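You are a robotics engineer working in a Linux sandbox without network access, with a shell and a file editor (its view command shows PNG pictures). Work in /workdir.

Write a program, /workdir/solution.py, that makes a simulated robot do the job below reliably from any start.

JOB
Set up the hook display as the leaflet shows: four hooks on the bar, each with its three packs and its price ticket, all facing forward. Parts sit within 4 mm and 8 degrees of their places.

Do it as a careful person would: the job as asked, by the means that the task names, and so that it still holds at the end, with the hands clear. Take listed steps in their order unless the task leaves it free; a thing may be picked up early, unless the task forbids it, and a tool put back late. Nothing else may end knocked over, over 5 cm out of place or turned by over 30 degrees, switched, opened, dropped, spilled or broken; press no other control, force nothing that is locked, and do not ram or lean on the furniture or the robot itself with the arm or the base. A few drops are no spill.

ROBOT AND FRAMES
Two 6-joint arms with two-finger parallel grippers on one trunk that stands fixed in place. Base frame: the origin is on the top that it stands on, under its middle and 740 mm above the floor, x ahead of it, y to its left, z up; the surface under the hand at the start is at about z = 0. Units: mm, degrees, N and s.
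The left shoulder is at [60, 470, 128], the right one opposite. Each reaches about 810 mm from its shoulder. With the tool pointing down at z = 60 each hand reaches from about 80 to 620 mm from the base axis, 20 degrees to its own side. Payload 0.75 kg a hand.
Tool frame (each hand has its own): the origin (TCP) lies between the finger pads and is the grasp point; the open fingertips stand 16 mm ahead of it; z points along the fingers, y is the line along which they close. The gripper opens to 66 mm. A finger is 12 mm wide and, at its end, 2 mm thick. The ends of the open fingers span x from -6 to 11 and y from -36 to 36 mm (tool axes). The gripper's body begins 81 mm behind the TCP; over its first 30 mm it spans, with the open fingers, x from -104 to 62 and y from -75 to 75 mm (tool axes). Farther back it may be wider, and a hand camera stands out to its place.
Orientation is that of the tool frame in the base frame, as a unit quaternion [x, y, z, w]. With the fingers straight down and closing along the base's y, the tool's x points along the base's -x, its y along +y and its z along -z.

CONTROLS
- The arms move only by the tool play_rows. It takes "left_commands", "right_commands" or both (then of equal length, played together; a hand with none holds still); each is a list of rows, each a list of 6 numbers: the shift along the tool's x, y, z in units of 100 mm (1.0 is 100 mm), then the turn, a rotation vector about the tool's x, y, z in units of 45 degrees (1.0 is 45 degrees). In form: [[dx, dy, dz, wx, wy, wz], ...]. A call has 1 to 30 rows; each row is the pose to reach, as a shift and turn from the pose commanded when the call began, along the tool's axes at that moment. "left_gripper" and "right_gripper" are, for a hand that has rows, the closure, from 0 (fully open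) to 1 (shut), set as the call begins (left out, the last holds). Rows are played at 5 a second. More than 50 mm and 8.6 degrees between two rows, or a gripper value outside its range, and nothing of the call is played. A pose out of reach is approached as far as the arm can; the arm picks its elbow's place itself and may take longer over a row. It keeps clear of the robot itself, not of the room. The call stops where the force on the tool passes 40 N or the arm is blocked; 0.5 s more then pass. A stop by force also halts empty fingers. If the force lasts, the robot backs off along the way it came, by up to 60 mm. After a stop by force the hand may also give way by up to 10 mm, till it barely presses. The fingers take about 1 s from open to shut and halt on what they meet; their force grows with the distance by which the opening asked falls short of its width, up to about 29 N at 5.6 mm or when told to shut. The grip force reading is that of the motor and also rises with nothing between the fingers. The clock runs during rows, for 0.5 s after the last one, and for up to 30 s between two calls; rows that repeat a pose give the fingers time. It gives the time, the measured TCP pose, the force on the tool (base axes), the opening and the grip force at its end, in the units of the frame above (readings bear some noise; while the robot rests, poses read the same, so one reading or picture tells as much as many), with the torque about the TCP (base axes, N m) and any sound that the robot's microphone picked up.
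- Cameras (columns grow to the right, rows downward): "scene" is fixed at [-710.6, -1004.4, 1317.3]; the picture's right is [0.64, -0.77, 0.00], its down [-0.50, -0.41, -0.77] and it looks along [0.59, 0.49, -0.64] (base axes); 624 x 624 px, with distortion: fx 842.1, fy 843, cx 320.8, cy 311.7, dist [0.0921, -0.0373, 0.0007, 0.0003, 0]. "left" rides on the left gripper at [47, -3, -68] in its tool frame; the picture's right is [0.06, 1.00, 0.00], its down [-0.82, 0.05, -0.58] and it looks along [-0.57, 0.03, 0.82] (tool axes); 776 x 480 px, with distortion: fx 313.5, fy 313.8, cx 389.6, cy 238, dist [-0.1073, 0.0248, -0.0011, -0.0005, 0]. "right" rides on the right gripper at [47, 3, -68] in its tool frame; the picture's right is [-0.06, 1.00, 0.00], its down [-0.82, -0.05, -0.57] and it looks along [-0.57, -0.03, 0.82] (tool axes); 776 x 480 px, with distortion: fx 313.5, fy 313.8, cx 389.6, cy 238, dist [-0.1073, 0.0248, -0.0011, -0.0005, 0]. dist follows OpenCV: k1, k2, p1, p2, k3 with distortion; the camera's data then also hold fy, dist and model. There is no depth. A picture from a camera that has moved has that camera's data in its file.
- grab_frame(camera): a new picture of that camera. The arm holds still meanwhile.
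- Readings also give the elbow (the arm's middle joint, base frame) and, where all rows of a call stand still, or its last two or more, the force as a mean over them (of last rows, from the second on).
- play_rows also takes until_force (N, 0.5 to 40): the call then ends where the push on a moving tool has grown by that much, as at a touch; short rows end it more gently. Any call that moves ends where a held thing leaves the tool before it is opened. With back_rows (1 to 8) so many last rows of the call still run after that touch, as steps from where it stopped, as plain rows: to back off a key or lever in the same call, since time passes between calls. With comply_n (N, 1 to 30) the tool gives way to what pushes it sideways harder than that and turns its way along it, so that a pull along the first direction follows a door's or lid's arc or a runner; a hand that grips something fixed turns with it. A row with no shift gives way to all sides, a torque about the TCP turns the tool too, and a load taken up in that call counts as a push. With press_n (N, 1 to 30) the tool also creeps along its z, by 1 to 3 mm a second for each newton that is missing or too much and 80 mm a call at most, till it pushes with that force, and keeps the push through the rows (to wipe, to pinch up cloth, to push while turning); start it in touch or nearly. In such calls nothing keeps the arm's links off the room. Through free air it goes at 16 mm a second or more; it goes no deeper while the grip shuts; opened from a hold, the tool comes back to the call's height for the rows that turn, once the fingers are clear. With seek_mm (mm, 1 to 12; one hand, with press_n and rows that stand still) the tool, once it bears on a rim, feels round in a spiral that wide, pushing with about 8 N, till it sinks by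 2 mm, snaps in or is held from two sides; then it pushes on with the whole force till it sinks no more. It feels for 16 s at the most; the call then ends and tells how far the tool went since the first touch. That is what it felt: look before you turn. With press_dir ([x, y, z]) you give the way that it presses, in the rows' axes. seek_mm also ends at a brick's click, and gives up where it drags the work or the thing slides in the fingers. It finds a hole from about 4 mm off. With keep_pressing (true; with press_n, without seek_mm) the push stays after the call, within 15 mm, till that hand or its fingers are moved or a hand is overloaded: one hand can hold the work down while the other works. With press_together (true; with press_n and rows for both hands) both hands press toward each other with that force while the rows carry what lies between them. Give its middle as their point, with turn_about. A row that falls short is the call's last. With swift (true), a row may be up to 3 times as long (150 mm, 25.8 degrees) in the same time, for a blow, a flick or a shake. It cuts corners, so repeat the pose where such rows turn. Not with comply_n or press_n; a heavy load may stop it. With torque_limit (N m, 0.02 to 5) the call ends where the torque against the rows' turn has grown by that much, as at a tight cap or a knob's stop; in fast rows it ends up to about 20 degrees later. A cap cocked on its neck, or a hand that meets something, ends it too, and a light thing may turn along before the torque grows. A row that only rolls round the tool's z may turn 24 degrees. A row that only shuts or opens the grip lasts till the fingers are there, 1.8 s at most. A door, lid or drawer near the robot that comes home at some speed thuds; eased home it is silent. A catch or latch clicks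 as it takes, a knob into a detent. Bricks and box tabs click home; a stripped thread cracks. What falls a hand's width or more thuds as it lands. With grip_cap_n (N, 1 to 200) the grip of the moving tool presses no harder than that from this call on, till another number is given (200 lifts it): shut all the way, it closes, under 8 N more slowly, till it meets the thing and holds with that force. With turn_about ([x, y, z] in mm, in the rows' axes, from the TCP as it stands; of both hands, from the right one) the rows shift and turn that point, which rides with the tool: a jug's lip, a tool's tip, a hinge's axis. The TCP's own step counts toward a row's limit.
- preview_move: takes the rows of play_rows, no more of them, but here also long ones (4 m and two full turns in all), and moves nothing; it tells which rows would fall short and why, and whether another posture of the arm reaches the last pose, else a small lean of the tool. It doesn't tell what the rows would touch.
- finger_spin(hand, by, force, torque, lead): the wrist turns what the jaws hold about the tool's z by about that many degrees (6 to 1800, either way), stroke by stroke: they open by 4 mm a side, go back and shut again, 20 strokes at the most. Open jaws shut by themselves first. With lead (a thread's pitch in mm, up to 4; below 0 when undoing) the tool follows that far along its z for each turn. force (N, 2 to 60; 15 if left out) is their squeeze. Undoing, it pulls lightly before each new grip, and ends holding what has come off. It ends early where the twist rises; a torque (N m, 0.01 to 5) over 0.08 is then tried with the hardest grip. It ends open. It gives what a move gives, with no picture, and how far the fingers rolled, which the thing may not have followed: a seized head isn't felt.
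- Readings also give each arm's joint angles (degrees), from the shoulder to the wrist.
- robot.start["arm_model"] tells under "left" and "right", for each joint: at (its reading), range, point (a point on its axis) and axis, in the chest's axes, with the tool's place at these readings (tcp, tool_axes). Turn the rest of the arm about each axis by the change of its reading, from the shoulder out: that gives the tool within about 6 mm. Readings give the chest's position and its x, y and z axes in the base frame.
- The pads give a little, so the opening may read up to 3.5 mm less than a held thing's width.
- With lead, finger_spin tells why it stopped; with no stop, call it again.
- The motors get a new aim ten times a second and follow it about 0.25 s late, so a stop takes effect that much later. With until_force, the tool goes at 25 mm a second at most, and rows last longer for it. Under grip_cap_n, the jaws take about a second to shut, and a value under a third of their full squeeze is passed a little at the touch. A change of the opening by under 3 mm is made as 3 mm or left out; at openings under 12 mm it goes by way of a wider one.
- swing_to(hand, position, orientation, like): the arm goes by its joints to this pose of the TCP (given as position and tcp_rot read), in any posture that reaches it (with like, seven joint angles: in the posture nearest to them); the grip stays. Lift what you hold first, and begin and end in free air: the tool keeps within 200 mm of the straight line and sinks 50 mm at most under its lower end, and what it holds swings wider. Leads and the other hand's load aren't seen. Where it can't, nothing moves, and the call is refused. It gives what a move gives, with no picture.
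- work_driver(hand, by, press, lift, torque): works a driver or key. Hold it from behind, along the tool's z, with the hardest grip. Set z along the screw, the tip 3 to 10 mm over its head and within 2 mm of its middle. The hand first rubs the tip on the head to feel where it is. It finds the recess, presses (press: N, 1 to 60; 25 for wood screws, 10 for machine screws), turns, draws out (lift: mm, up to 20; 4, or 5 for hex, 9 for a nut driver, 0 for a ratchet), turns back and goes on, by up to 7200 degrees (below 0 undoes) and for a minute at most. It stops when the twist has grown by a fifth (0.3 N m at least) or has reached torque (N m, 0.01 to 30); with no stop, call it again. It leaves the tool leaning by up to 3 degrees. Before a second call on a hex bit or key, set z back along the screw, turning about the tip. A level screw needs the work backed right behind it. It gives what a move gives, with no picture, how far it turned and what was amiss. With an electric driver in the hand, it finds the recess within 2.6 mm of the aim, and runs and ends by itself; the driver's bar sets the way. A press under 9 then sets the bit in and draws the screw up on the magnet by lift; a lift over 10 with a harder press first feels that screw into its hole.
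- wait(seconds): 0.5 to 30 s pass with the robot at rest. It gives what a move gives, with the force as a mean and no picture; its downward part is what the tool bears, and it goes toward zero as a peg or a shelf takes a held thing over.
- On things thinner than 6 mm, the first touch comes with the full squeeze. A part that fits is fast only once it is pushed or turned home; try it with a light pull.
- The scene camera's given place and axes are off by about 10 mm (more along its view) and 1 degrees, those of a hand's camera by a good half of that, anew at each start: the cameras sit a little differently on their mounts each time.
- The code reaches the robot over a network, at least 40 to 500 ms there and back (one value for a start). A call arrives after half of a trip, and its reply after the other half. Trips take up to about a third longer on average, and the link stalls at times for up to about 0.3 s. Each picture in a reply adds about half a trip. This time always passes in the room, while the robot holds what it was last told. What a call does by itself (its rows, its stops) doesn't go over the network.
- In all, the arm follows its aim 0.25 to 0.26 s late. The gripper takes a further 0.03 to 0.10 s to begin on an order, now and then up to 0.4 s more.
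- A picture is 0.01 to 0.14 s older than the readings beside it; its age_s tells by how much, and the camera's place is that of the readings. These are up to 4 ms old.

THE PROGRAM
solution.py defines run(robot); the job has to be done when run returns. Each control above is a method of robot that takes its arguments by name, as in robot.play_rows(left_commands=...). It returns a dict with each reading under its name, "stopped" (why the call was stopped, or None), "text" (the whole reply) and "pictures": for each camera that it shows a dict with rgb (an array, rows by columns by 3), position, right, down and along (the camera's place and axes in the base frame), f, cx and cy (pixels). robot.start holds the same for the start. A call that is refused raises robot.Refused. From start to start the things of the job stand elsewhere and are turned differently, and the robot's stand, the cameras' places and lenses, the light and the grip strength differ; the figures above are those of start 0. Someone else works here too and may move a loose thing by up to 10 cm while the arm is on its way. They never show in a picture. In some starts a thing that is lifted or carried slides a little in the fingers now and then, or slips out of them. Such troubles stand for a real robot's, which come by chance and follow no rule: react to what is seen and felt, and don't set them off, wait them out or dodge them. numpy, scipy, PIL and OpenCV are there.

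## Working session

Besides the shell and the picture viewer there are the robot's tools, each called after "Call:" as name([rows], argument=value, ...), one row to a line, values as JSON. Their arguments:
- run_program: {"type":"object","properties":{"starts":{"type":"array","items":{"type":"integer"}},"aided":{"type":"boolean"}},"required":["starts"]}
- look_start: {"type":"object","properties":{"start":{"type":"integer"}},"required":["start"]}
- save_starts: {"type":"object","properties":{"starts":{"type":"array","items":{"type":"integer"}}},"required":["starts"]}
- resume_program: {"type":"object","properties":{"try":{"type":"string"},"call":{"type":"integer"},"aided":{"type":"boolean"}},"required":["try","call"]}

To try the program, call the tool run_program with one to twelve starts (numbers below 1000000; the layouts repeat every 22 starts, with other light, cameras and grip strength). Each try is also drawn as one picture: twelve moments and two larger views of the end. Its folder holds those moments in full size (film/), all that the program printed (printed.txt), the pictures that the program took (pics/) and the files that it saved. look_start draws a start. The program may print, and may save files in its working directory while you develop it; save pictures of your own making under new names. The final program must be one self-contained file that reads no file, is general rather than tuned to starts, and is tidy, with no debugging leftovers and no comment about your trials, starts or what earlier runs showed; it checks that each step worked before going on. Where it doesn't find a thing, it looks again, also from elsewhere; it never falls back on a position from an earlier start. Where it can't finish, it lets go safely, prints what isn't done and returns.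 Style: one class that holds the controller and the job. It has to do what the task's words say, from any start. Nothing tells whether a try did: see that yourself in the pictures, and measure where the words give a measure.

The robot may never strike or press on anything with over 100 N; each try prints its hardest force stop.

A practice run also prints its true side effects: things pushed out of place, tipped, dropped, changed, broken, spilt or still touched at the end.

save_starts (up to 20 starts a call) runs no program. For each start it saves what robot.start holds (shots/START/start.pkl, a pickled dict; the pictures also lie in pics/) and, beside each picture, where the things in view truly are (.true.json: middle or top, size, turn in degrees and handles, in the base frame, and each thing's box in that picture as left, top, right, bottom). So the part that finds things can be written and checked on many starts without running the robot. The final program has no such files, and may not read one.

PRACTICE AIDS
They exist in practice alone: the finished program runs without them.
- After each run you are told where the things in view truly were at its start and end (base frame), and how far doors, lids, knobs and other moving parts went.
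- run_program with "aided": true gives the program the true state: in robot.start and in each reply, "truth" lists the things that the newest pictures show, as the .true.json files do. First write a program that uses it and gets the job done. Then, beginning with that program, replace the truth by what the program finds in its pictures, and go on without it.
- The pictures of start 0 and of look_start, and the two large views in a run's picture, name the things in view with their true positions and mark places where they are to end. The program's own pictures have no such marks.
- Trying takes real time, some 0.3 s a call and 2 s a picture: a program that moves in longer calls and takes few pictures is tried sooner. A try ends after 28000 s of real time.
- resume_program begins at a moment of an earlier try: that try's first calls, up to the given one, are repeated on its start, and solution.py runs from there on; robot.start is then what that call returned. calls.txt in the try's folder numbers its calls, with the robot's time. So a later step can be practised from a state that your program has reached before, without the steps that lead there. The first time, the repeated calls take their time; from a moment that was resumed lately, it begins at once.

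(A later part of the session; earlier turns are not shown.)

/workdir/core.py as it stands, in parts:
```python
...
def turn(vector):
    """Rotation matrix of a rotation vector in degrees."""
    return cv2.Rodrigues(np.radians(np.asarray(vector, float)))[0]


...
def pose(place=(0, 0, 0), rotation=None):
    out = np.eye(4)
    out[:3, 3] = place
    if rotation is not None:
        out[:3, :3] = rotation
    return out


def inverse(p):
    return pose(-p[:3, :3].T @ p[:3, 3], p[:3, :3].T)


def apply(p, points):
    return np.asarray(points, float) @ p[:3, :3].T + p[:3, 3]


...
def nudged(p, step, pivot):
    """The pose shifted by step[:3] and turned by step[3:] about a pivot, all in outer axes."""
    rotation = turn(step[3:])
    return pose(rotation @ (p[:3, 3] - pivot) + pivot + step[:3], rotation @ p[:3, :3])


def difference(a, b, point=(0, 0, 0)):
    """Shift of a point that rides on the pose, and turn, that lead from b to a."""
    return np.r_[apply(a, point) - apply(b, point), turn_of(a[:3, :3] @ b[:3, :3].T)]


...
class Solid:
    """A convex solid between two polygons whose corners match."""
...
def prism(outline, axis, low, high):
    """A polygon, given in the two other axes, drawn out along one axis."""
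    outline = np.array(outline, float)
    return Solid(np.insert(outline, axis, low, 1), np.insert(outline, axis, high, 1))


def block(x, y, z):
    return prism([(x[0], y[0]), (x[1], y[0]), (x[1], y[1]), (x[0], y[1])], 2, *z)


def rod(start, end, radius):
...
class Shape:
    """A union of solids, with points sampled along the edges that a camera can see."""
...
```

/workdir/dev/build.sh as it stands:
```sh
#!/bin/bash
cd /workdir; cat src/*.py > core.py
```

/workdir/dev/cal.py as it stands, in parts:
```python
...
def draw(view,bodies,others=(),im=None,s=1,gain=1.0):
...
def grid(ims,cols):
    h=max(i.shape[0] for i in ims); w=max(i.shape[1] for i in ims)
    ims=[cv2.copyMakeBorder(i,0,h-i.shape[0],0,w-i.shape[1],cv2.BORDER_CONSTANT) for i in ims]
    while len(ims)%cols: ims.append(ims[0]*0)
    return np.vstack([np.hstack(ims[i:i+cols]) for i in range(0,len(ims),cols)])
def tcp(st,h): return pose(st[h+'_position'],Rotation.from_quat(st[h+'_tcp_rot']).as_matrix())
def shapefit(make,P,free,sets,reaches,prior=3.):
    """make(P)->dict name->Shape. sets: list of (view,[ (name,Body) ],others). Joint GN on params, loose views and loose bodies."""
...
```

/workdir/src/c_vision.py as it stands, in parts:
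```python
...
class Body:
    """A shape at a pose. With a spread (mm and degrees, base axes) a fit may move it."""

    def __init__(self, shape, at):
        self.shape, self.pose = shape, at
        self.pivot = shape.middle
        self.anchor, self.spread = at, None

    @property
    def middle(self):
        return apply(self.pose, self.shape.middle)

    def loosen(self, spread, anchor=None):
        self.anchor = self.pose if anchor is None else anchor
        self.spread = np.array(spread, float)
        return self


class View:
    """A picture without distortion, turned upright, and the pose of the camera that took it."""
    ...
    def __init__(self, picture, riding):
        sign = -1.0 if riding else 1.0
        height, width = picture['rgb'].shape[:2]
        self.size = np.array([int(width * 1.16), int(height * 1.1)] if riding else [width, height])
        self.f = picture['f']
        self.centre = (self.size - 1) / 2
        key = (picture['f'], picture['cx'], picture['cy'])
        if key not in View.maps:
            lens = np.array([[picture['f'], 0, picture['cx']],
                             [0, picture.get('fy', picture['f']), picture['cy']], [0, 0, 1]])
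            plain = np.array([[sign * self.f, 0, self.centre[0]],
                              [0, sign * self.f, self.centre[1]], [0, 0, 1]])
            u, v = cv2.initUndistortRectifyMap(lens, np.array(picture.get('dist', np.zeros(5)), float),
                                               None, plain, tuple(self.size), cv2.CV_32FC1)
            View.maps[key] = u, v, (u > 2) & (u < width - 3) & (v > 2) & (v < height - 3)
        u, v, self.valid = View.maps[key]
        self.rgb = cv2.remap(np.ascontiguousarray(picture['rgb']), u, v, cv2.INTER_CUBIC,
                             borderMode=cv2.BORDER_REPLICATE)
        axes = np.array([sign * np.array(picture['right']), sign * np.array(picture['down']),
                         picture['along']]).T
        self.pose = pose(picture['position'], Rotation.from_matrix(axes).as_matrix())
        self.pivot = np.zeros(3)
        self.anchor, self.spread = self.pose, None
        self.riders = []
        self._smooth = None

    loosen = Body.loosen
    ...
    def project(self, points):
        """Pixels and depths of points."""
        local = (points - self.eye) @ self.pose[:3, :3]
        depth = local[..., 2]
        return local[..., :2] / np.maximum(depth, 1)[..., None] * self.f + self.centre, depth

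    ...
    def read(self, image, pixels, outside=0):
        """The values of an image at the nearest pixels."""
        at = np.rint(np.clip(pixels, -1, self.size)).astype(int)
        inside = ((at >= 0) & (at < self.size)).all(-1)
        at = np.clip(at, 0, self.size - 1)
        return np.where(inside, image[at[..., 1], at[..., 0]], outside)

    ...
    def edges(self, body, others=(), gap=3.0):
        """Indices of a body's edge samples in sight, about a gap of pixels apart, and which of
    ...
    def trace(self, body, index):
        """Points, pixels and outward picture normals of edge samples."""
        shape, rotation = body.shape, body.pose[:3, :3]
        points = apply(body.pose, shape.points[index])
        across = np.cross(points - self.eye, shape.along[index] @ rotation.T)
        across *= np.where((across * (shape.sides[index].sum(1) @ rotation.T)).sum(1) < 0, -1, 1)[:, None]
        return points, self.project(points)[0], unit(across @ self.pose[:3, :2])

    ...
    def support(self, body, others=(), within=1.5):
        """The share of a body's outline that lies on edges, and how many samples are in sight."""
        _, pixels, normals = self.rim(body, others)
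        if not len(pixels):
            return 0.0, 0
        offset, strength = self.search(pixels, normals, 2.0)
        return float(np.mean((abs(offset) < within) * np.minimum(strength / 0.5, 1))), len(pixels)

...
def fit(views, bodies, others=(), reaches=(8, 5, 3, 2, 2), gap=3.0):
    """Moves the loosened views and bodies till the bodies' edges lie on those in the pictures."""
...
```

View /workdir/tmp/a.png

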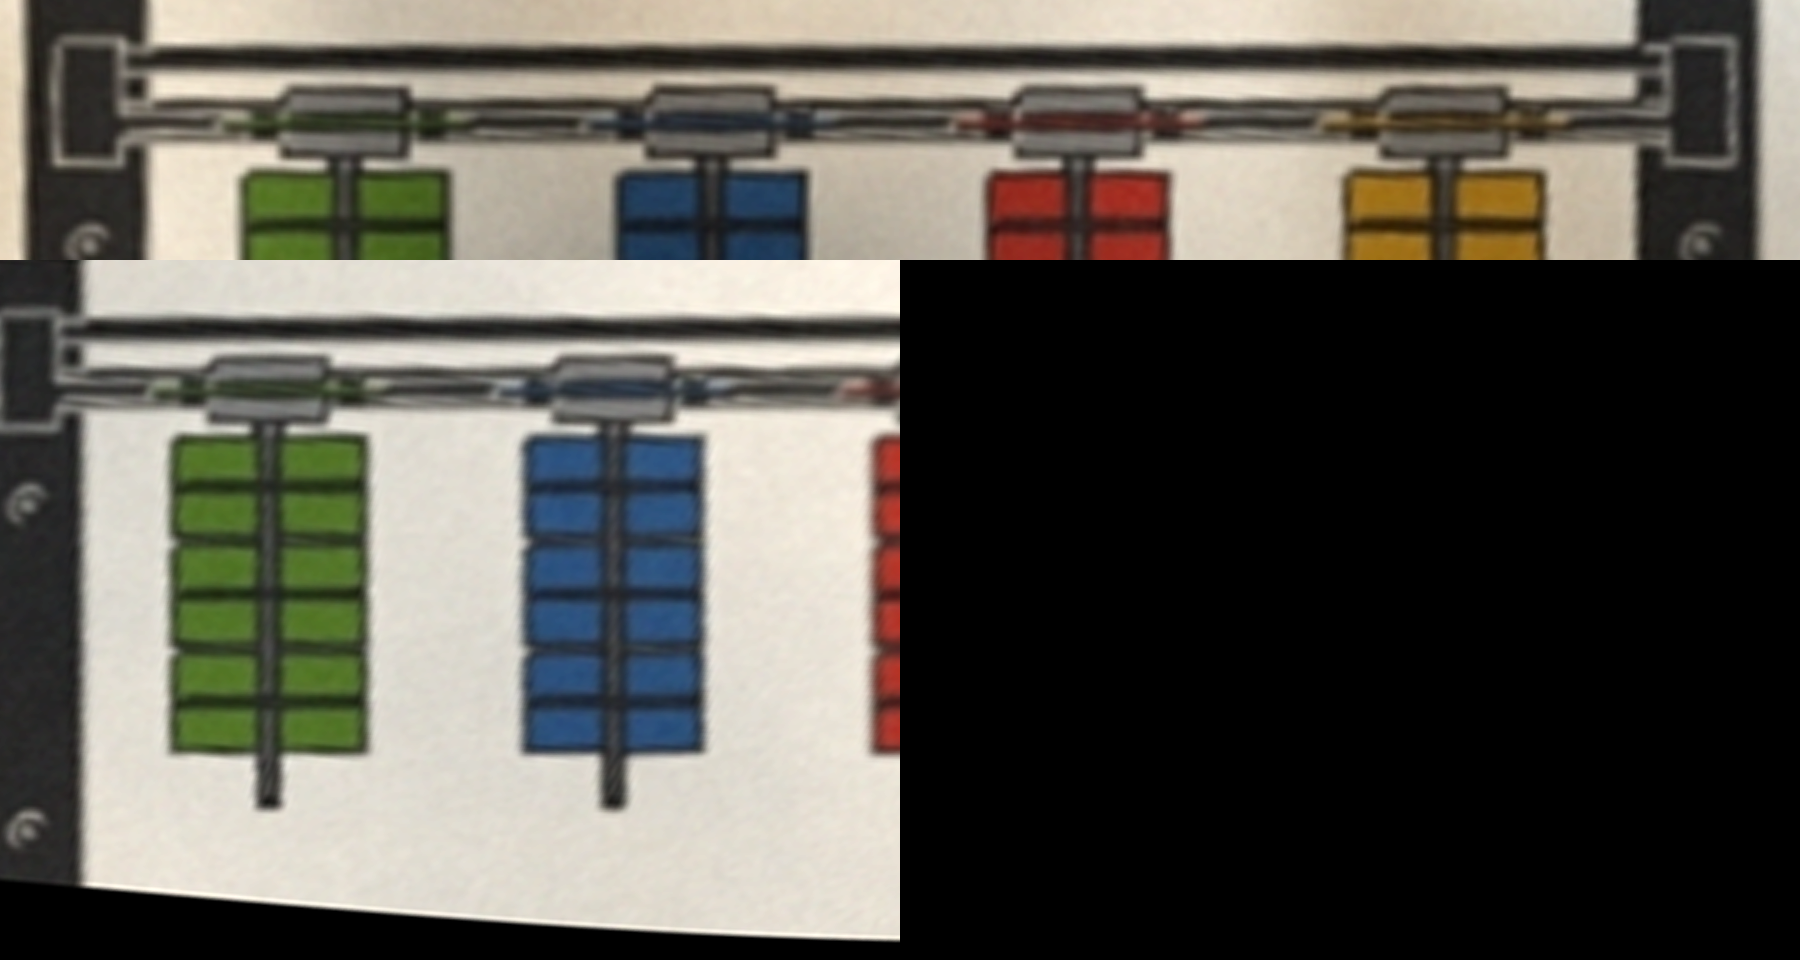

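```bash
cd /workdir; python3 - <<'E'
s=open('src/c_vision.py').read()
s=s.replace("        self._smooth = None\n","        self._smooth, self._ridges = None, {}\n")
s=s.replace('''    @property
    def eye(self):''','''    def ridges(self, shrink):
        """For eight directions, a shrunk map of how near an edge of that direction is."""
        if shrink not in self._ridges:
            base = 2 if shrink > 2 else 1
            image = self.smooth if base == 1 else cv2.resize(self.smooth, None, fx=0.5, fy=0.5,
                                                             interpolation=cv2.INTER_AREA)
            gx, gy = (cv2.Sobel(image, -1, *d, scale=0.125) for d in ((1, 0), (0, 1)))
            total = np.ones((1, 3), np.float32)
            c, s = cv2.transform(gx * gx - gy * gy, total), cv2.transform(2 * gx * gy, total)
            energy = cv2.magnitude(c, s) + 1e-6
            floor = (2.0 + 0.022 * cv2.transform(image, total / 3)) ** 2
            strength = energy / (energy + floor)
            width = shrink // base
            maps = []
            for a in np.arange(8) * np.pi / 4:
                agree = np.maximum((c * float(np.cos(a)) + s * float(np.sin(a))) / energy - 0.6, 0) * 2.5
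                spread = cv2.dilate(strength * agree, np.ones((width | 1,) * 2, np.uint8))
                small = cv2.resize(spread, tuple(self.size // shrink), interpolation=cv2.INTER_AREA)
                small = cv2.GaussianBlur(small, (0, 0), 0.7)
                small -= 0.7 * cv2.blur(small, (11, 11))
                maps.append(cv2.copyMakeBorder(small, 1, 1, 1, 1, cv2.BORDER_CONSTANT))
            self._ridges[shrink] = np.array(maps)
        return self._ridges[shrink]

    def ridge_score(self, pixels, normals, shrink):
        """How well pixels with these normals lie on edges."""
        maps = self.ridges(shrink)
        high, wide = maps.shape[1:]
        direction = np.rint(np.arctan2(normals[..., 1], normals[..., 0]) * (8 / np.pi)).astype(np.int32) % 8
        u = np.clip((pixels[..., 0] + 0.5) / shrink + 1, 0, wide - 1).astype(np.int32)
        v = np.clip((pixels[..., 1] + 0.5) / shrink + 1, 0, high - 1).astype(np.int32)
        return maps.ravel()[(direction * high + v) * wide + u]

    @property
    def eye(self):''')
s+='''

def hunt(view, item, bodies, others=(), tries=3):
    """Searches the spread of a loosened item (the view or one body) for the pose that the picture
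    supports best, and leaves the item there. Returns that support."""
    everything = list(bodies) + [b for b in others if b not in bodies]
    dice = np.random.default_rng(0)
    traces = [view.trace(b, view.edges(b, everything, 4.0)[0]) for b in bodies]
    points, pixels, normals = (np.vstack([t[k] for t in traces]) for k in range(3))
    if len(points) < 10:
        return 0.0
    keep = dice.permutation(len(points))[:260]
    points, pixels, normals = points[keep], pixels[keep], normals[keep]
    start, pivot = item.pose, apply(item.pose, item.pivot)
    sign = -0.1 if item is view else 0.1
    motion = np.array([(view.project(apply(nudged(np.eye(4), sign * e, pivot), points))[0] - pixels) * 10
                       for e in np.eye(6)])
    effect = np.einsum('kni,ni->kn', motion, normals)
    effect = effect @ effect.T / len(points)
    offset = difference(start, item.anchor, item.pivot)
    steps = np.vstack([np.zeros(6), dice.normal(size=(2500, 6)) * item.spread - offset])
    for shrink, blur in ((8, 7), (8, 4), (4, 3), (4, 2), (2, 1.2), (2, 0)):
        moved = pixels.astype(np.float32) + (steps @ motion.reshape(6, -1)).astype(np.float32).reshape(
            len(steps), -1, 2)
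        score = view.ridge_score(moved, normals, shrink).mean(1)
        score -= 0.003 * (((steps + offset) / item.spread) ** 2).sum(1)
        leaders = []
        for k in np.argsort(-score)[:400]:
            gaps = steps[k] - np.array(leaders).reshape(-1, 6)
            if (np.einsum('ni,ij,nj->n', gaps, effect, gaps) > (blur or 3) ** 2).all():
                leaders.append(steps[k])
                if len(leaders) == 20:
                    break
        steps = np.array(leaders)
        if blur:
            scatter = np.linalg.inv(np.diag(3 / item.spread ** 2) + 4 * effect / blur ** 2)
            jitter = dice.multivariate_normal(np.zeros(6), scatter, (len(steps), 70))
            steps = np.vstack([steps, (steps[:, None] + jitter).reshape(-1, 6)])
    held = [(x, x.spread) for x in (view, *bodies) if x is not item]
    for x, _ in held:
        x.spread = None
    results = []
    for step in steps[:tries]:
        item.pose = nudged(start, step, pivot)
        fit([view], bodies, others, (5, 3, 2, 2))
        found = np.array([view.support(b, everything) for b in bodies])
        total = found[:, 0] @ found[:, 1]
        stray = ((difference(item.pose, item.anchor, item.pivot) / item.spread) ** 2).sum()
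        share = total / max(found[:, 1].sum(), 1)
        results.append((total / (found[:, 1].sum() + 20) - 0.003 * stray, share, item.pose, item.doubt))
    for x, spread in held:
        x.spread = spread
    _, share, item.pose, item.doubt = max(results, key=lambda r: r[0])
    return share
'''
open('src/c_vision.py','w').write(s)
E
cat > dev/shapes.py <<'E'
from cal import *
P=dict(bx=4.8,bz=194,bz0=164,ch=2,chz=2.5,l0=15.8,l1=18.5,l2=20.5,l3=23.2,lh=5,py0=190,py1=206,px0=-10,px1=20,pz=202,qx0=14,qx1=18,qz=190,fy0=184,fy1=212,fx0=-135,fx1=35,fz=3,
 kx0=-48,kx1=48,ky=86,kz=16,tw=31,th=30,ts=10,
 hx=8.3,hg=5.4,hz=16,hf=-30,hr=-16,sx=2.2,sy=11,rz=-16,rr=2.5,rb=-96.3,rt=-107,rh=6,
 tab=28,tabw=3,tt=1.2,hw=10,h0=6,h1=14,h2=22,
 rx=4.8,rz1=70,rz0=42,ry=120,rpy=12,rpx=8,rpz=76,rfx=45,rfy0=115,rfy1=140)
def stand(P):
    g=lambda k:P[k]
    bx,bz=P['bx'],P['bz']
    s=[prism([(-bx,P['bz0']),(bx,P['bz0']),(bx,bz-P['chz']),(bx-P['ch'],bz),(-bx+P['ch'],bz),(-bx,bz-P['chz'])],1,-P['py0'],P['py0'])]
    for c in(-135,-45,45,135):
        for k in(1,-1):
            s.append(prism([(c+k*P['l0'],bz),(c+k*P['l3'],bz),(c+k*P['l2'],bz+P['lh']),(c+k*P['l1'],bz+P['lh'])],0,-bx,bx))
    for k in(1,-1):
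        s.append(block((P['px0'],P['px1']),(k*P['py0'],k*P['py1']),(P['fz'],P['pz'])))
        s.append(block((P['fx0'],P['fx1']),(k*P['fy0'],k*P['fy1']),(0,P['fz'])))
    s.append(block((P['qx0'],P['qx1']),(-P['py0'],P['py0']),(P['fz'],P['qz'])))
    return Shape(s,1.5)
def rack(P): return Shape([block((P['kx0'],P['kx1']),(-P['ky'],P['ky']),(0,P['kz']))],1.5)
def ticket(P): return Shape([block((-1.5,1.5),(-31,31),(46-P['th'],46))],1.)
def hook(P):
    hx,hg=P['hx'],P['hg']
    s=[block((-hx,-hg),(-15,15),(P['hf'],0)),prism([(hg,0),(hx,0),(hx,P['hr']),(hx-1,P['hr']),(hg,P['hr']+2.5)],1,-15,15),
       block((-hx,-P['sx']),(-15,15),(0,P['hz'])),block((P['sx'],hx),(-15,15),(0,P['hz'])),
       block((-P['sx'],P['sx']),(P['sy'],15),(0,P['hz'])),block((-P['sx'],P['sx']),(-15,-P['sy']),(0,P['hz'])),block((-P['sx'],P['sx']),(-P['sy'],P['sy']),(0,2)),
       rod((-hx,0,P['rz']),(P['rb']-.5,0,P['rz']),P['rr']),rod((P['rb'],0,P['rz']),(P['rt'],0,P['rz']+P['rh']),P['rr'])]
    return Shape(s,.7)
def pack(P,w,h):
    b=h-P['tab'];t=P['tt'];e=w/2-P['tabw'];hw=P['hw']
    s=[block((-13,13),(-w/2,w/2),(0,b)),block((-t,t),(-hw,hw),(b,b+P['h0']))]
    for k in(1,-1):
        s+=[block((-t,t),(k*hw,k*e),(b,h)),prism([(0,b+P['h2']),(k*hw,b+P['h1']),(k*hw,h),(0,h)],0,-t,t)]
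    return Shape(s,1.)
def rail(P):
    s=[block((-P['rx'],P['rx']),(-P['ry'],P['ry']),(P['rz0'],P['rz1']))]
    for k in(1,-1):
        s+=[block((-P['rpx'],P['rpx']),(k*P['ry'],k*(P['ry']+P['rpy'])),(P['fz'],P['rpz'])),block((-P['rfx'],P['rfx']),(k*P['rfy0'],k*P['rfy1']),(0,P['fz']))]
    return Shape(s,1.5)
PK={'scourer pack':(50,104),'drain stick pack':(48,114),'rim block pack':(46,124),'lint sheet pack':(44,134)}
def make(P):
    d=dict(stand=stand(P),rack=rack(P),ticket=ticket(P),hook=hook(P),rail=rail(P))
    for k,v in PK.items(): d[k]=pack(P,*v)
    return d
def fingers(w):
    out=[]
    for s in(1,-1):
        f=lambda q:[(x,s*(y+w/2),z) for x,y,z in q]
        mid=[(-14.8,3.4,-18.5),(14.1,3.8,-18.5),(14.4,16.9,-18.5),(-14.8,16.9,-18.5)]
        out.append(Solid(f([(-2.5,0,16),(7.5,0,16),(7.5,1.5,16),(-2.5,1.5,16)]),f(mid)))
        out.append(Solid(f(mid),f([(-30,7,-62),(27,5,-62),(27,26,-62),(-30,26,-62)])))
    return Shape(out,.5)
E
cat > dev/st.py <<'E'
from shapes import *
import time
L6=pickle.load(open('runs/006_start0/log.pkl','rb'))
L=pickle.load(open('runs/005_start0/log.pkl','rb'))
st=pickle.load(open('shots/0/start.pkl','rb'))
F=fingers(66)
mount={};nom={}
for e in(L6[0],L6[5]):
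    h=e['hand'];v=View(e['pic'],True); nom[h]=inverse(tcp(st,h))@View(st['pictures'][h],True).pose; v.pose=nom[h]
    b=Body(F,np.eye(4)); v.loosen([6,6,6,.4,.4,.4]); t=time.time(); print(hunt(v,v,[b]),time.time()-t,difference(v.pose,nom[h]).round(1)); mount[h]=v.pose
S=make(P)
ST=Body(S['stand'],pose([440,-20,0]))
RK=Body(S['rack'],pose([440,-380,0]))
RL=Body(S['rail'],pose([480,350,0]))
TK=[Body(S['ticket'],pose([x,y,4])) for x in(412,468) for y in(-332,-428)]
import json
TH=[]
for t in json.load(open('shots/0/pics/000_scene.true.json'))['things']:
    if t['name'] in PK: TH.append((t['name'],Body(S[t['name']],pose(t['centre'][:2]+[0],turn(Z*(t['yaw']+90))))))
import json,glob
pics=[(e['hand'],e['pic']) for e in L[5:]]
for n in('021_right','024_right','028_right','031_right','035_left','000_left','000_right'):
    c=json.load(open(f'runs/004_start0/pics/{n}.json')); c['rgb']=cv2.imread(f'runs/004_start0/pics/{n}.png')[:,:,::-1] if n[:3]!='000' else st['pictures'][n[4:]]['rgb']
    pics.append((n[4:],c))
views=[]
for h,c in pics:
    v=View(c,True); v.read_tcp=v.pose@inverse(nom[h]); v.pose=v.read_tcp@mount[h]; v.riders=[(F,inverse(mount[h]))]; v.hand=h;v.mount=mount[h]
    v.pivot=apply(inverse(mount[h]),[0,0,-100]); v.loosen([8,8,8,3,3,3]); views.append(v)
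allb=[ST,RK,RL]+TK+[b for n,b in TH]
if __name__=='__main__':
    ims=[]
    for v in views:
        t=time.time(); s=hunt(v,v,[ST]+TK+[b for n,b in TH],allb); print(v.hand,round(s,2),round(time.time()-t,1),difference(v.pose@inverse(v.mount),v.read_tcp).round(1))
    cv2.imwrite('tmp/a.png',grid([draw(views[i],allb,gain=1.6) for i in(0,5,6,13,14,17,20,21)],2))
E
dev/build.sh; python3 dev/st.py
```

```text
0.8480483889579773 0.13750314712524414 [ 1.9 -0.7  2.9 -0.1 -0.1 -0.2]
0.7740980982780457 0.11036419868469238 [-8.3 -4.3  6.7  0.3 -0.   0.1]
right 0.48 0.2 [  5.8  -7.6 -11.8  -0.9   0.2  -2.2]
right 0.53 0.3 [  4.9  -8.1 -12.4   1.   -0.9  -1. ]
right 0.6 0.3 [  8.8  -7.7 -14.9   1.3  -1.    0.1]
right 0.77 0.2 [ 14.6 -11.8 -13.1  -0.1  -0.9  -2.6]
right 0.42 0.3 [  6.   -7.4 -10.2  -0.1  -0.   -1.2]
right 0.45 0.2 [  2.6 -11.4 -15.1   0.7  -0.3  -0.3]
right 0.52 0.2 [ 9.8 -9.7 -8.8 -0.3  1.3 -1.4]
right 0.6 0.3 [ 6.6 -8.9 -6.5 -0.7  0.9 -1.6]
left 0.48 0.3 [ -9.7 -16.7  -3.8  -2.3  -1.6   1.8]
left 0.47 0.3 [ -0.4  -7.4 -11.9  -4.8  -0.7  -0.2]
left 0.56 0.2 [  0.6  -4.6 -12.2  -4.7  -0.1  -0.7]
left 0.64 0.3 [  1.6  -8.2 -18.3  -2.9   1.6   1.6]
left 0.58 0.3 [-2.1  0.1  2.3 -3.8  0.2  2.8]
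left 0.68 0.4 [ 4.8 -9.5 -2.  -0.7 -0.1  1.5]
left 0.5 0.3 [-4.4 -5.3  0.7 -2.8 -2.1  2.3]
left 0.69 0.2 [-3.9 -3.5  6.3 -4.4 -1.1  2.6]
right 0.8 0.2 [-1.7  1.8  0.2 -2.7  0.2 -1.9]
right 0.55 0.3 [ 0.4  4.6 -8.1 -2.6  0.1 -2.9]
right 0.51 0.3 [ 1.5 -3.5 -5.9 -2.1 -0.5 -2.3]
right 0.42 0.3 [ 2.4 -3.8  6.8 -1.7  0.4 -1.3]
left 0.74 0.2 [-4.3 -4.8  4.8 -4.2  0.1  2.4]
left 0.56 0.2 [-7.5 -9.  -0.  -3.3  0.7  1. ]
right 0.64 0.2 [-0.6 -3.8 -1.6 -1.2 -0.6 -3.1]
```

View /workdir/tmp/a.png

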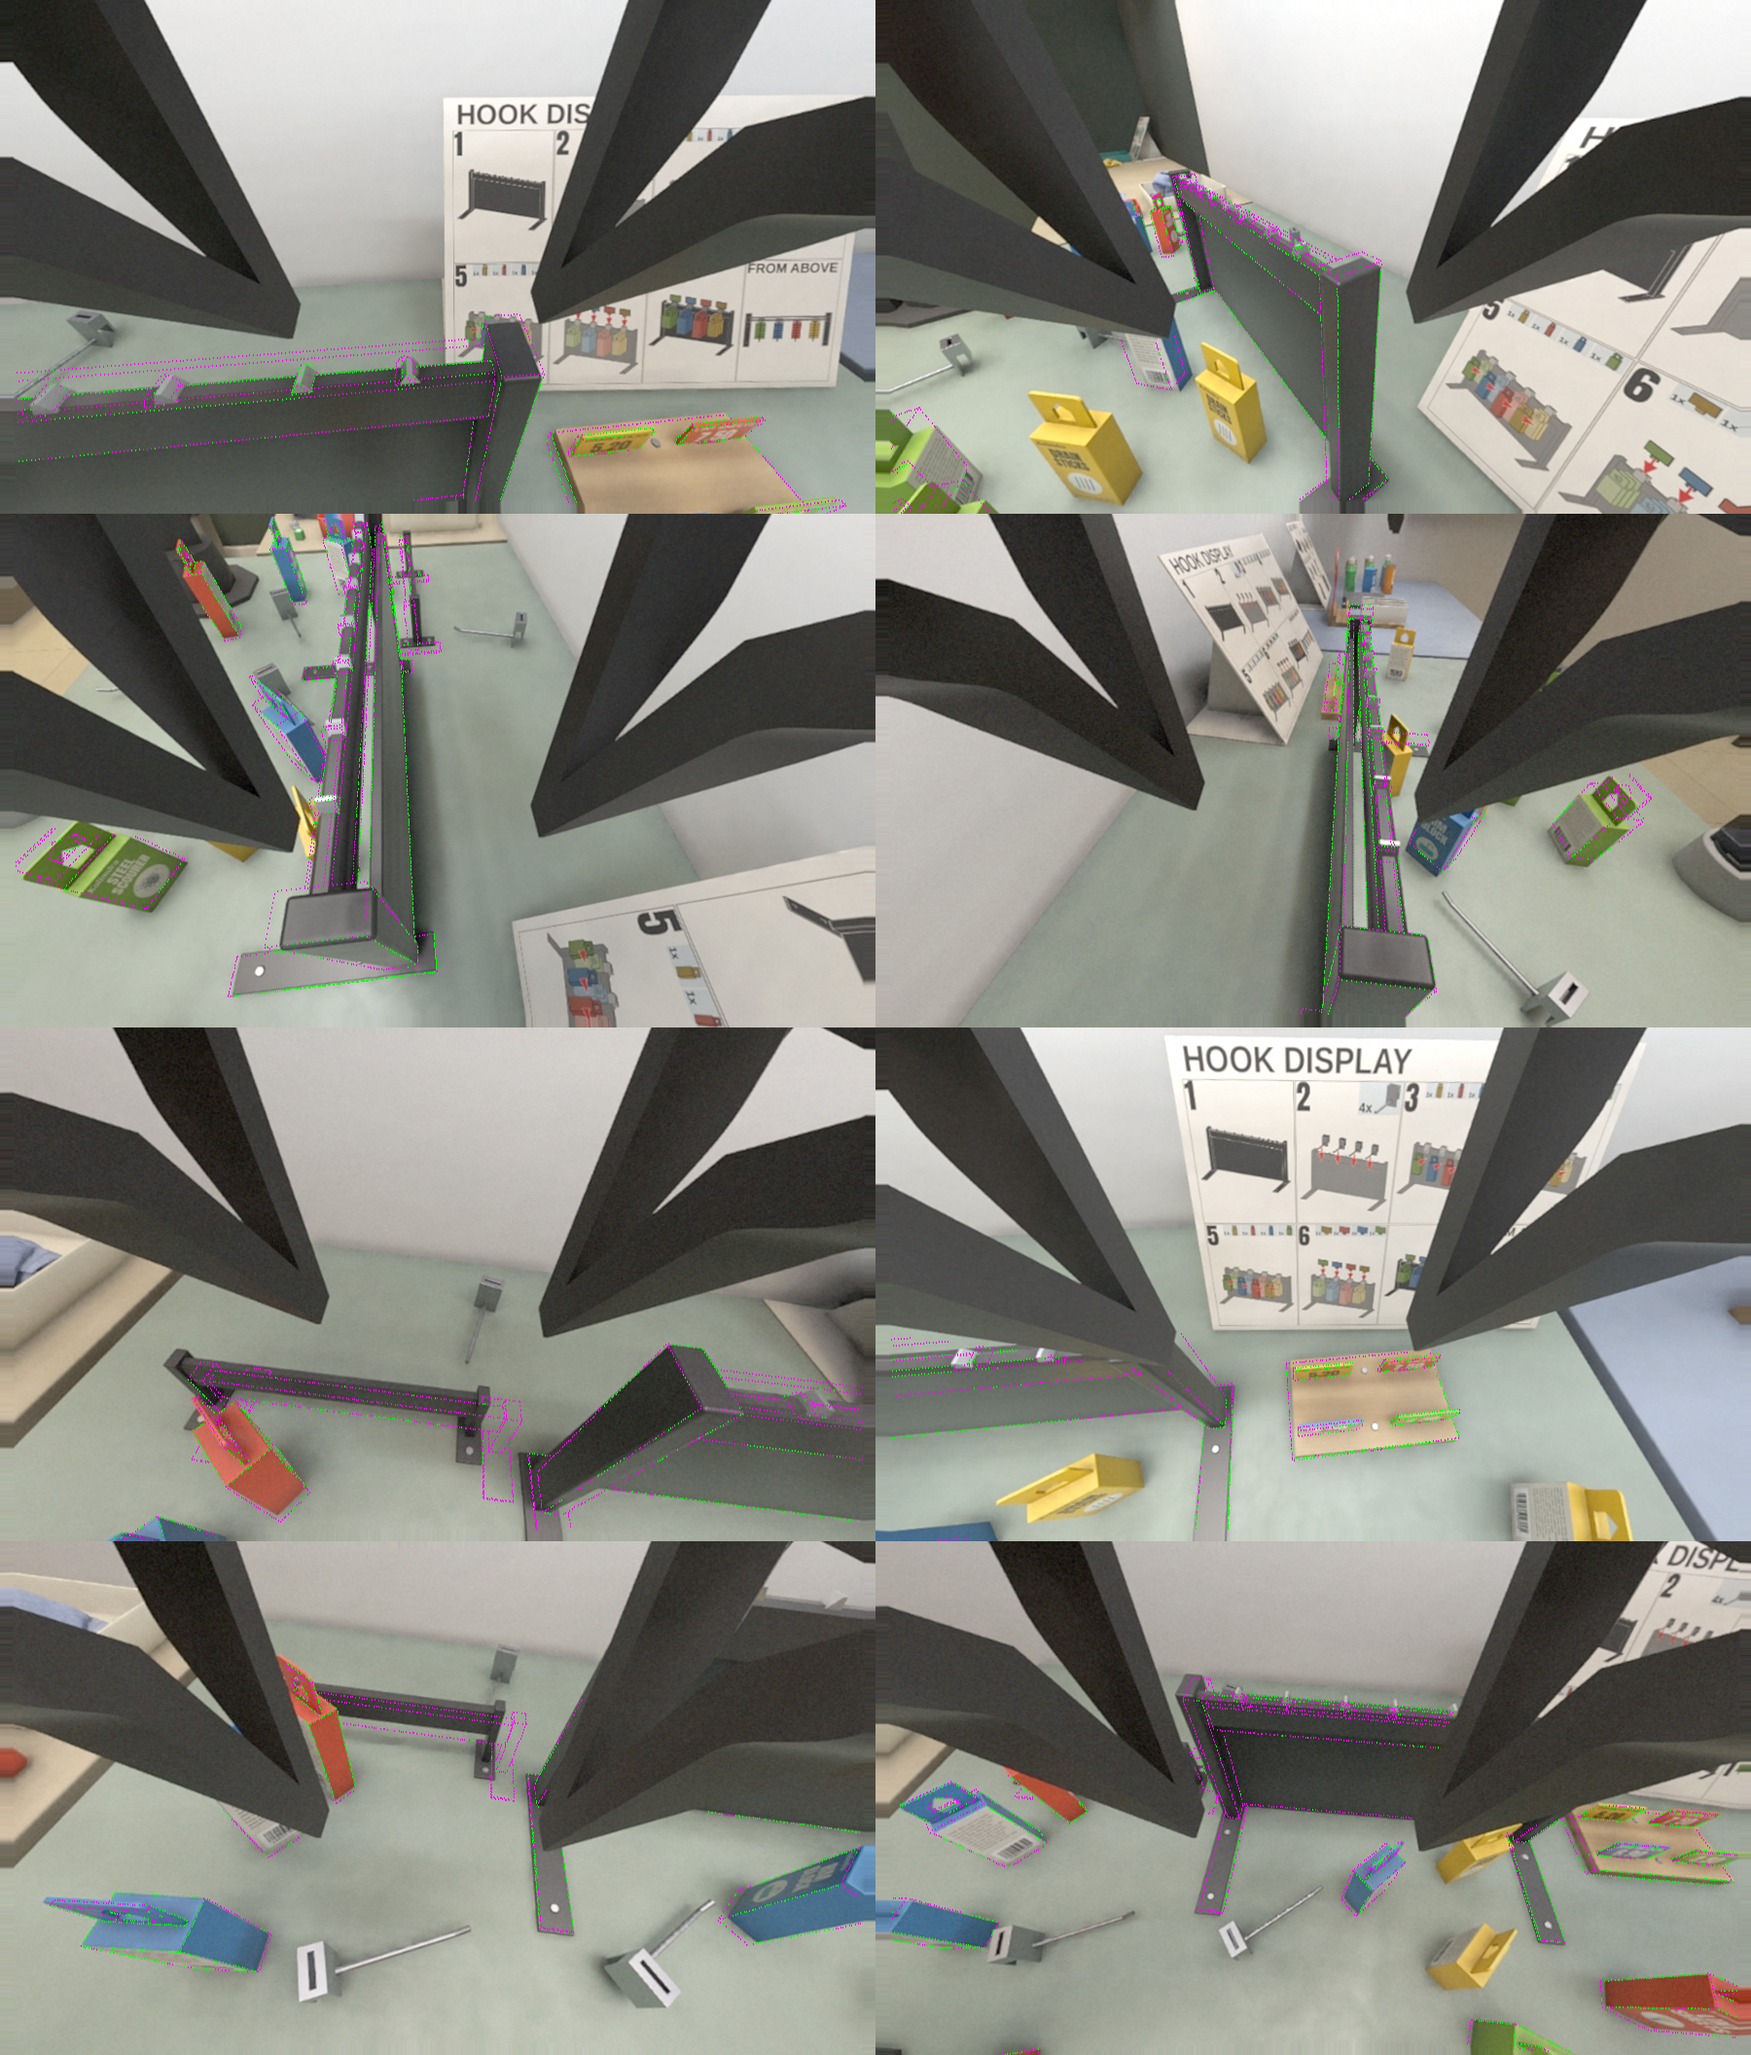

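```bash
cd /workdir; cat > dev/st2.py <<'E'
from st import *
P.update(bz=204,pz=212,qz=192,bz0=174)
S=make(P);ST.shape=S['stand'];RL.pose=pose([470,372,0])
ST.loosen([10,10,.01,.01,.01,.01]);RL.loosen([15,15,.01,.01,.01,.01]);RK.loosen([3,3,.01,.01,.01,.01])
for n,b in TH: b.loosen([.4,.4,.01,.01,.01,.4])
named=[('stand',ST),('rack',RK),('rail',RL)]+[('ticket',t) for t in TK]+TH
free='bx bz bz0 ch chz l0 l1 l2 l3 lh py0 py1 px0 px1 pz qx0 qx1 qz fy0 fy1 fx0 fx1 fz kx1 ky kz th tab tabw tt hw h0 h1 h2 rx rz1 rz0 ry rpy rpx rpz rfx rfy0 rfy1'.split()
sets=[(v,named,[]) for v in views]
for it in range(3):
    for v in views:
        hunt(v,v,[ST]+TK+[b for n,b in TH]+([RL,RK] if it else []),allb)
    shapefit(make,P,['bz','bz0','pz','qz','tab','kz','th','rz1','rz0','rpz','fx0','ry','rfx'] if it==0 else free,sets,[10,8,6,5,4,3,3,2,2] if it<2 else [4,3,2,2,2,2],prior=5)
    print(ST.pose[:3,3].round(1),RL.pose[:3,3].round(1),RK.pose[:3,3].round(1))
for v in views: print(v.hand,np.round(v.support(ST,allb),2),difference(v.pose@inverse(v.mount),v.read_tcp).round(1))
pickle.dump(P,open('tmp/P.pkl','wb'))
cv2.imwrite('tmp/a.png',grid([draw(views[i],allb,gain=1.6)[150:] for i in(0,1,6,13,14,16,20,21)],2))
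E
time python3 dev/st2.py
```

```text
0.8480483889579773 0.09952378273010254 [ 1.9 -0.7  2.9 -0.1 -0.1 -0.2]
0.7740980982780457 0.07478928565979004 [-8.3 -4.3  6.7  0.3 -0.   0.1]
med 0.46 bz=205.17(0.06), bz0=173.61(0.06), pz=210.20(0.08), qz=191.38(0.07), tab=31.77(0.06), kz=15.54(0.12), th=33.25(0.14), rz1=70.11(0.18), rz0=42.02(0.19), rpz=76.98(0.37), fx0=-135.17(0.10), ry=118.91(0.13), rfx=48.01(0.23)
[435.4 -15.9  -0. ] [469.5 372.3  -0. ] [ 438.7 -380.9    0. ]
med 0.25 bx=4.90(0.01), bz=205.14(0.06), bz0=173.00(0.06), ch=2.00(5.00), chz=3.09(0.02), l0=16.93(0.05), l1=19.45(0.04), l2=21.35(0.05), l3=24.02(0.05), lh=4.89(0.04), py0=190.64(0.05), py1=205.36(0.05), px0=-9.65(0.03), px1=19.89(0.04), pz=208.07(0.07), qx0=12.99(0.03), qx1=17.93(0.04), qz=189.32(0.08), fy0=182.84(0.05), fy1=213.71(0.05), fx0=-135.72(0.09), fx1=35.51(0.09), fz=1.94(0.07), kx1=52.14(0.08), ky=85.17(0.06), kz=15.53(0.09), th=33.00(0.11), tab=32.50(0.05), tabw=1.99(0.05), tt=1.05(0.02), hw=8.15(0.07), h0=5.98(0.12), h1=16.93(0.23), h2=25.10(0.24), rx=2.10(0.05), rz1=63.28(0.24), rz0=38.32(0.24), ry=119.06(0.19), rpy=9.89(0.25), rpx=6.99(0.14), rpz=78.46(0.26), rfx=47.39(0.25), rfy0=113.39(0.14), rfy1=137.90(0.14)
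[435.1 -14.9   0. ] [470.  371.1  -0. ] [ 438.1 -380.6   -0. ]
med 0.24 bx=4.90(0.01), bz=205.09(0.06), bz0=172.95(0.06), ch=2.36(0.02), chz=3.10(0.02), l0=16.92(0.04), l1=19.43(0.04), l2=21.56(0.04), l3=24.06(0.05), lh=4.92(0.04), py0=191.06(0.04), py1=205.30(0.04), px0=-9.68(0.03), px1=20.01(0.03), pz=208.09(0.07), qx0=12.98(0.03), qx1=17.95(0.03), qz=189.26(0.08), fy0=183.04(0.05), fy1=213.65(0.05), fx0=-135.60(0.09), fx1=35.45(0.09), fz=2.26(0.06), kx1=52.11(0.09), ky=85.17(0.06), kz=15.52(0.09), th=32.99(0.11), tab=32.52(0.05), tabw=1.97(0.05), tt=1.05(0.02), hw=8.14(0.07), h0=6.15(0.11), h1=16.96(0.22), h2=25.07(0.24), rx=1.97(0.05), rz1=62.42(0.21), rz0=37.71(0.22), ry=119.34(0.19), rpy=8.98(0.24), rpx=6.65(0.12), rpz=78.44(0.28), rfx=46.55(0.23), rfy0=113.34(0.14), rfy1=137.68(0.14)
[435.1 -15.    0. ] [470.4 371.1  -0. ] [ 438.2 -380.6   -0. ]
right [  0.64 611.  ] [ 0.6 -2.4 -0.6 -0.4  0.3 -1.7]
right [7.00e-01 7.45e+02] [ 1.  -2.5 -1.6 -0.4  0.5 -1.6]
right [  0.9 541. ] [ 1.6 -2.9 -1.7 -0.3  0.6 -1.4]
right [  0.82 440.  ] [ 2.  -2.6  0.3  0.5 -0.2 -1.3]
right [  0.73 673.  ] [ 2.2 -2.1 -0.3  0.3  0.2 -1.4]
right [  0.83 610.  ] [ 0.3 -2.5 -3.2 -0.7  1.4 -0.9]
right [8.6e-01 9.7e+02] [ 1.  -2.5 -0.  -1.3  0.4 -1.7]
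right [8.80e-01 9.69e+02] [-0.6 -3.3 -1.1 -1.2  0.4 -1.8]
left [  0.83 823.  ] [-5.3 -5.2 -1.  -3.8  0.6  0.8]
left [7.900e-01 1.126e+03] [-4.9 -4.5 -0.2 -3.8  0.9  0.7]
left [  0.84 547.  ] [-6.2 -3.2  0.2 -3.7  1.6  0.9]
left [  0.74 617.  ] [-8.9 -2.8 -7.2 -3.3  1.5 -0.2]
left [  0.82 537.  ] [-1.8 -0.6  4.8 -3.4  0.1  2.8]
left [  0.83 738.  ] [-0.9 -2.3  2.6 -3.  -0.2  1.7]
left [  0.71 473.  ] [-2.6 -3.3  0.6 -3.8 -0.9  1.7]
left [  0.91 353.  ] [-3.7 -3.4  0.4 -3.8 -0.6  2.3]
right [  0.82 142.  ] [-0.8 -1.1 -0.1 -1.1  0.9 -1.3]
right [  0.78 456.  ] [-0.4 -1.5 -0.4 -1.   0.7 -1.7]
right [7.e-01 9.e+02] [-1.1 -2.8 -1.3 -1.   0.4 -1.9]
right [  0.67 570.  ] [ 3.3 -3.2  0.1 -1.2  0.9 -1.2]
left [  0.97 205.  ] [-5.  -5.8 -0.6 -3.6 -0.2  2.6]
left [  0.89 596.  ] [-6.4 -6.5 -0.7 -3.2  1.   1. ]
right [  0.89 474.  ] [ 1.3 -2.5  0.3 -1.1  0.4 -1.6]
real	1m29.300s
user	1m45.921s
sys	0m0.527s
```

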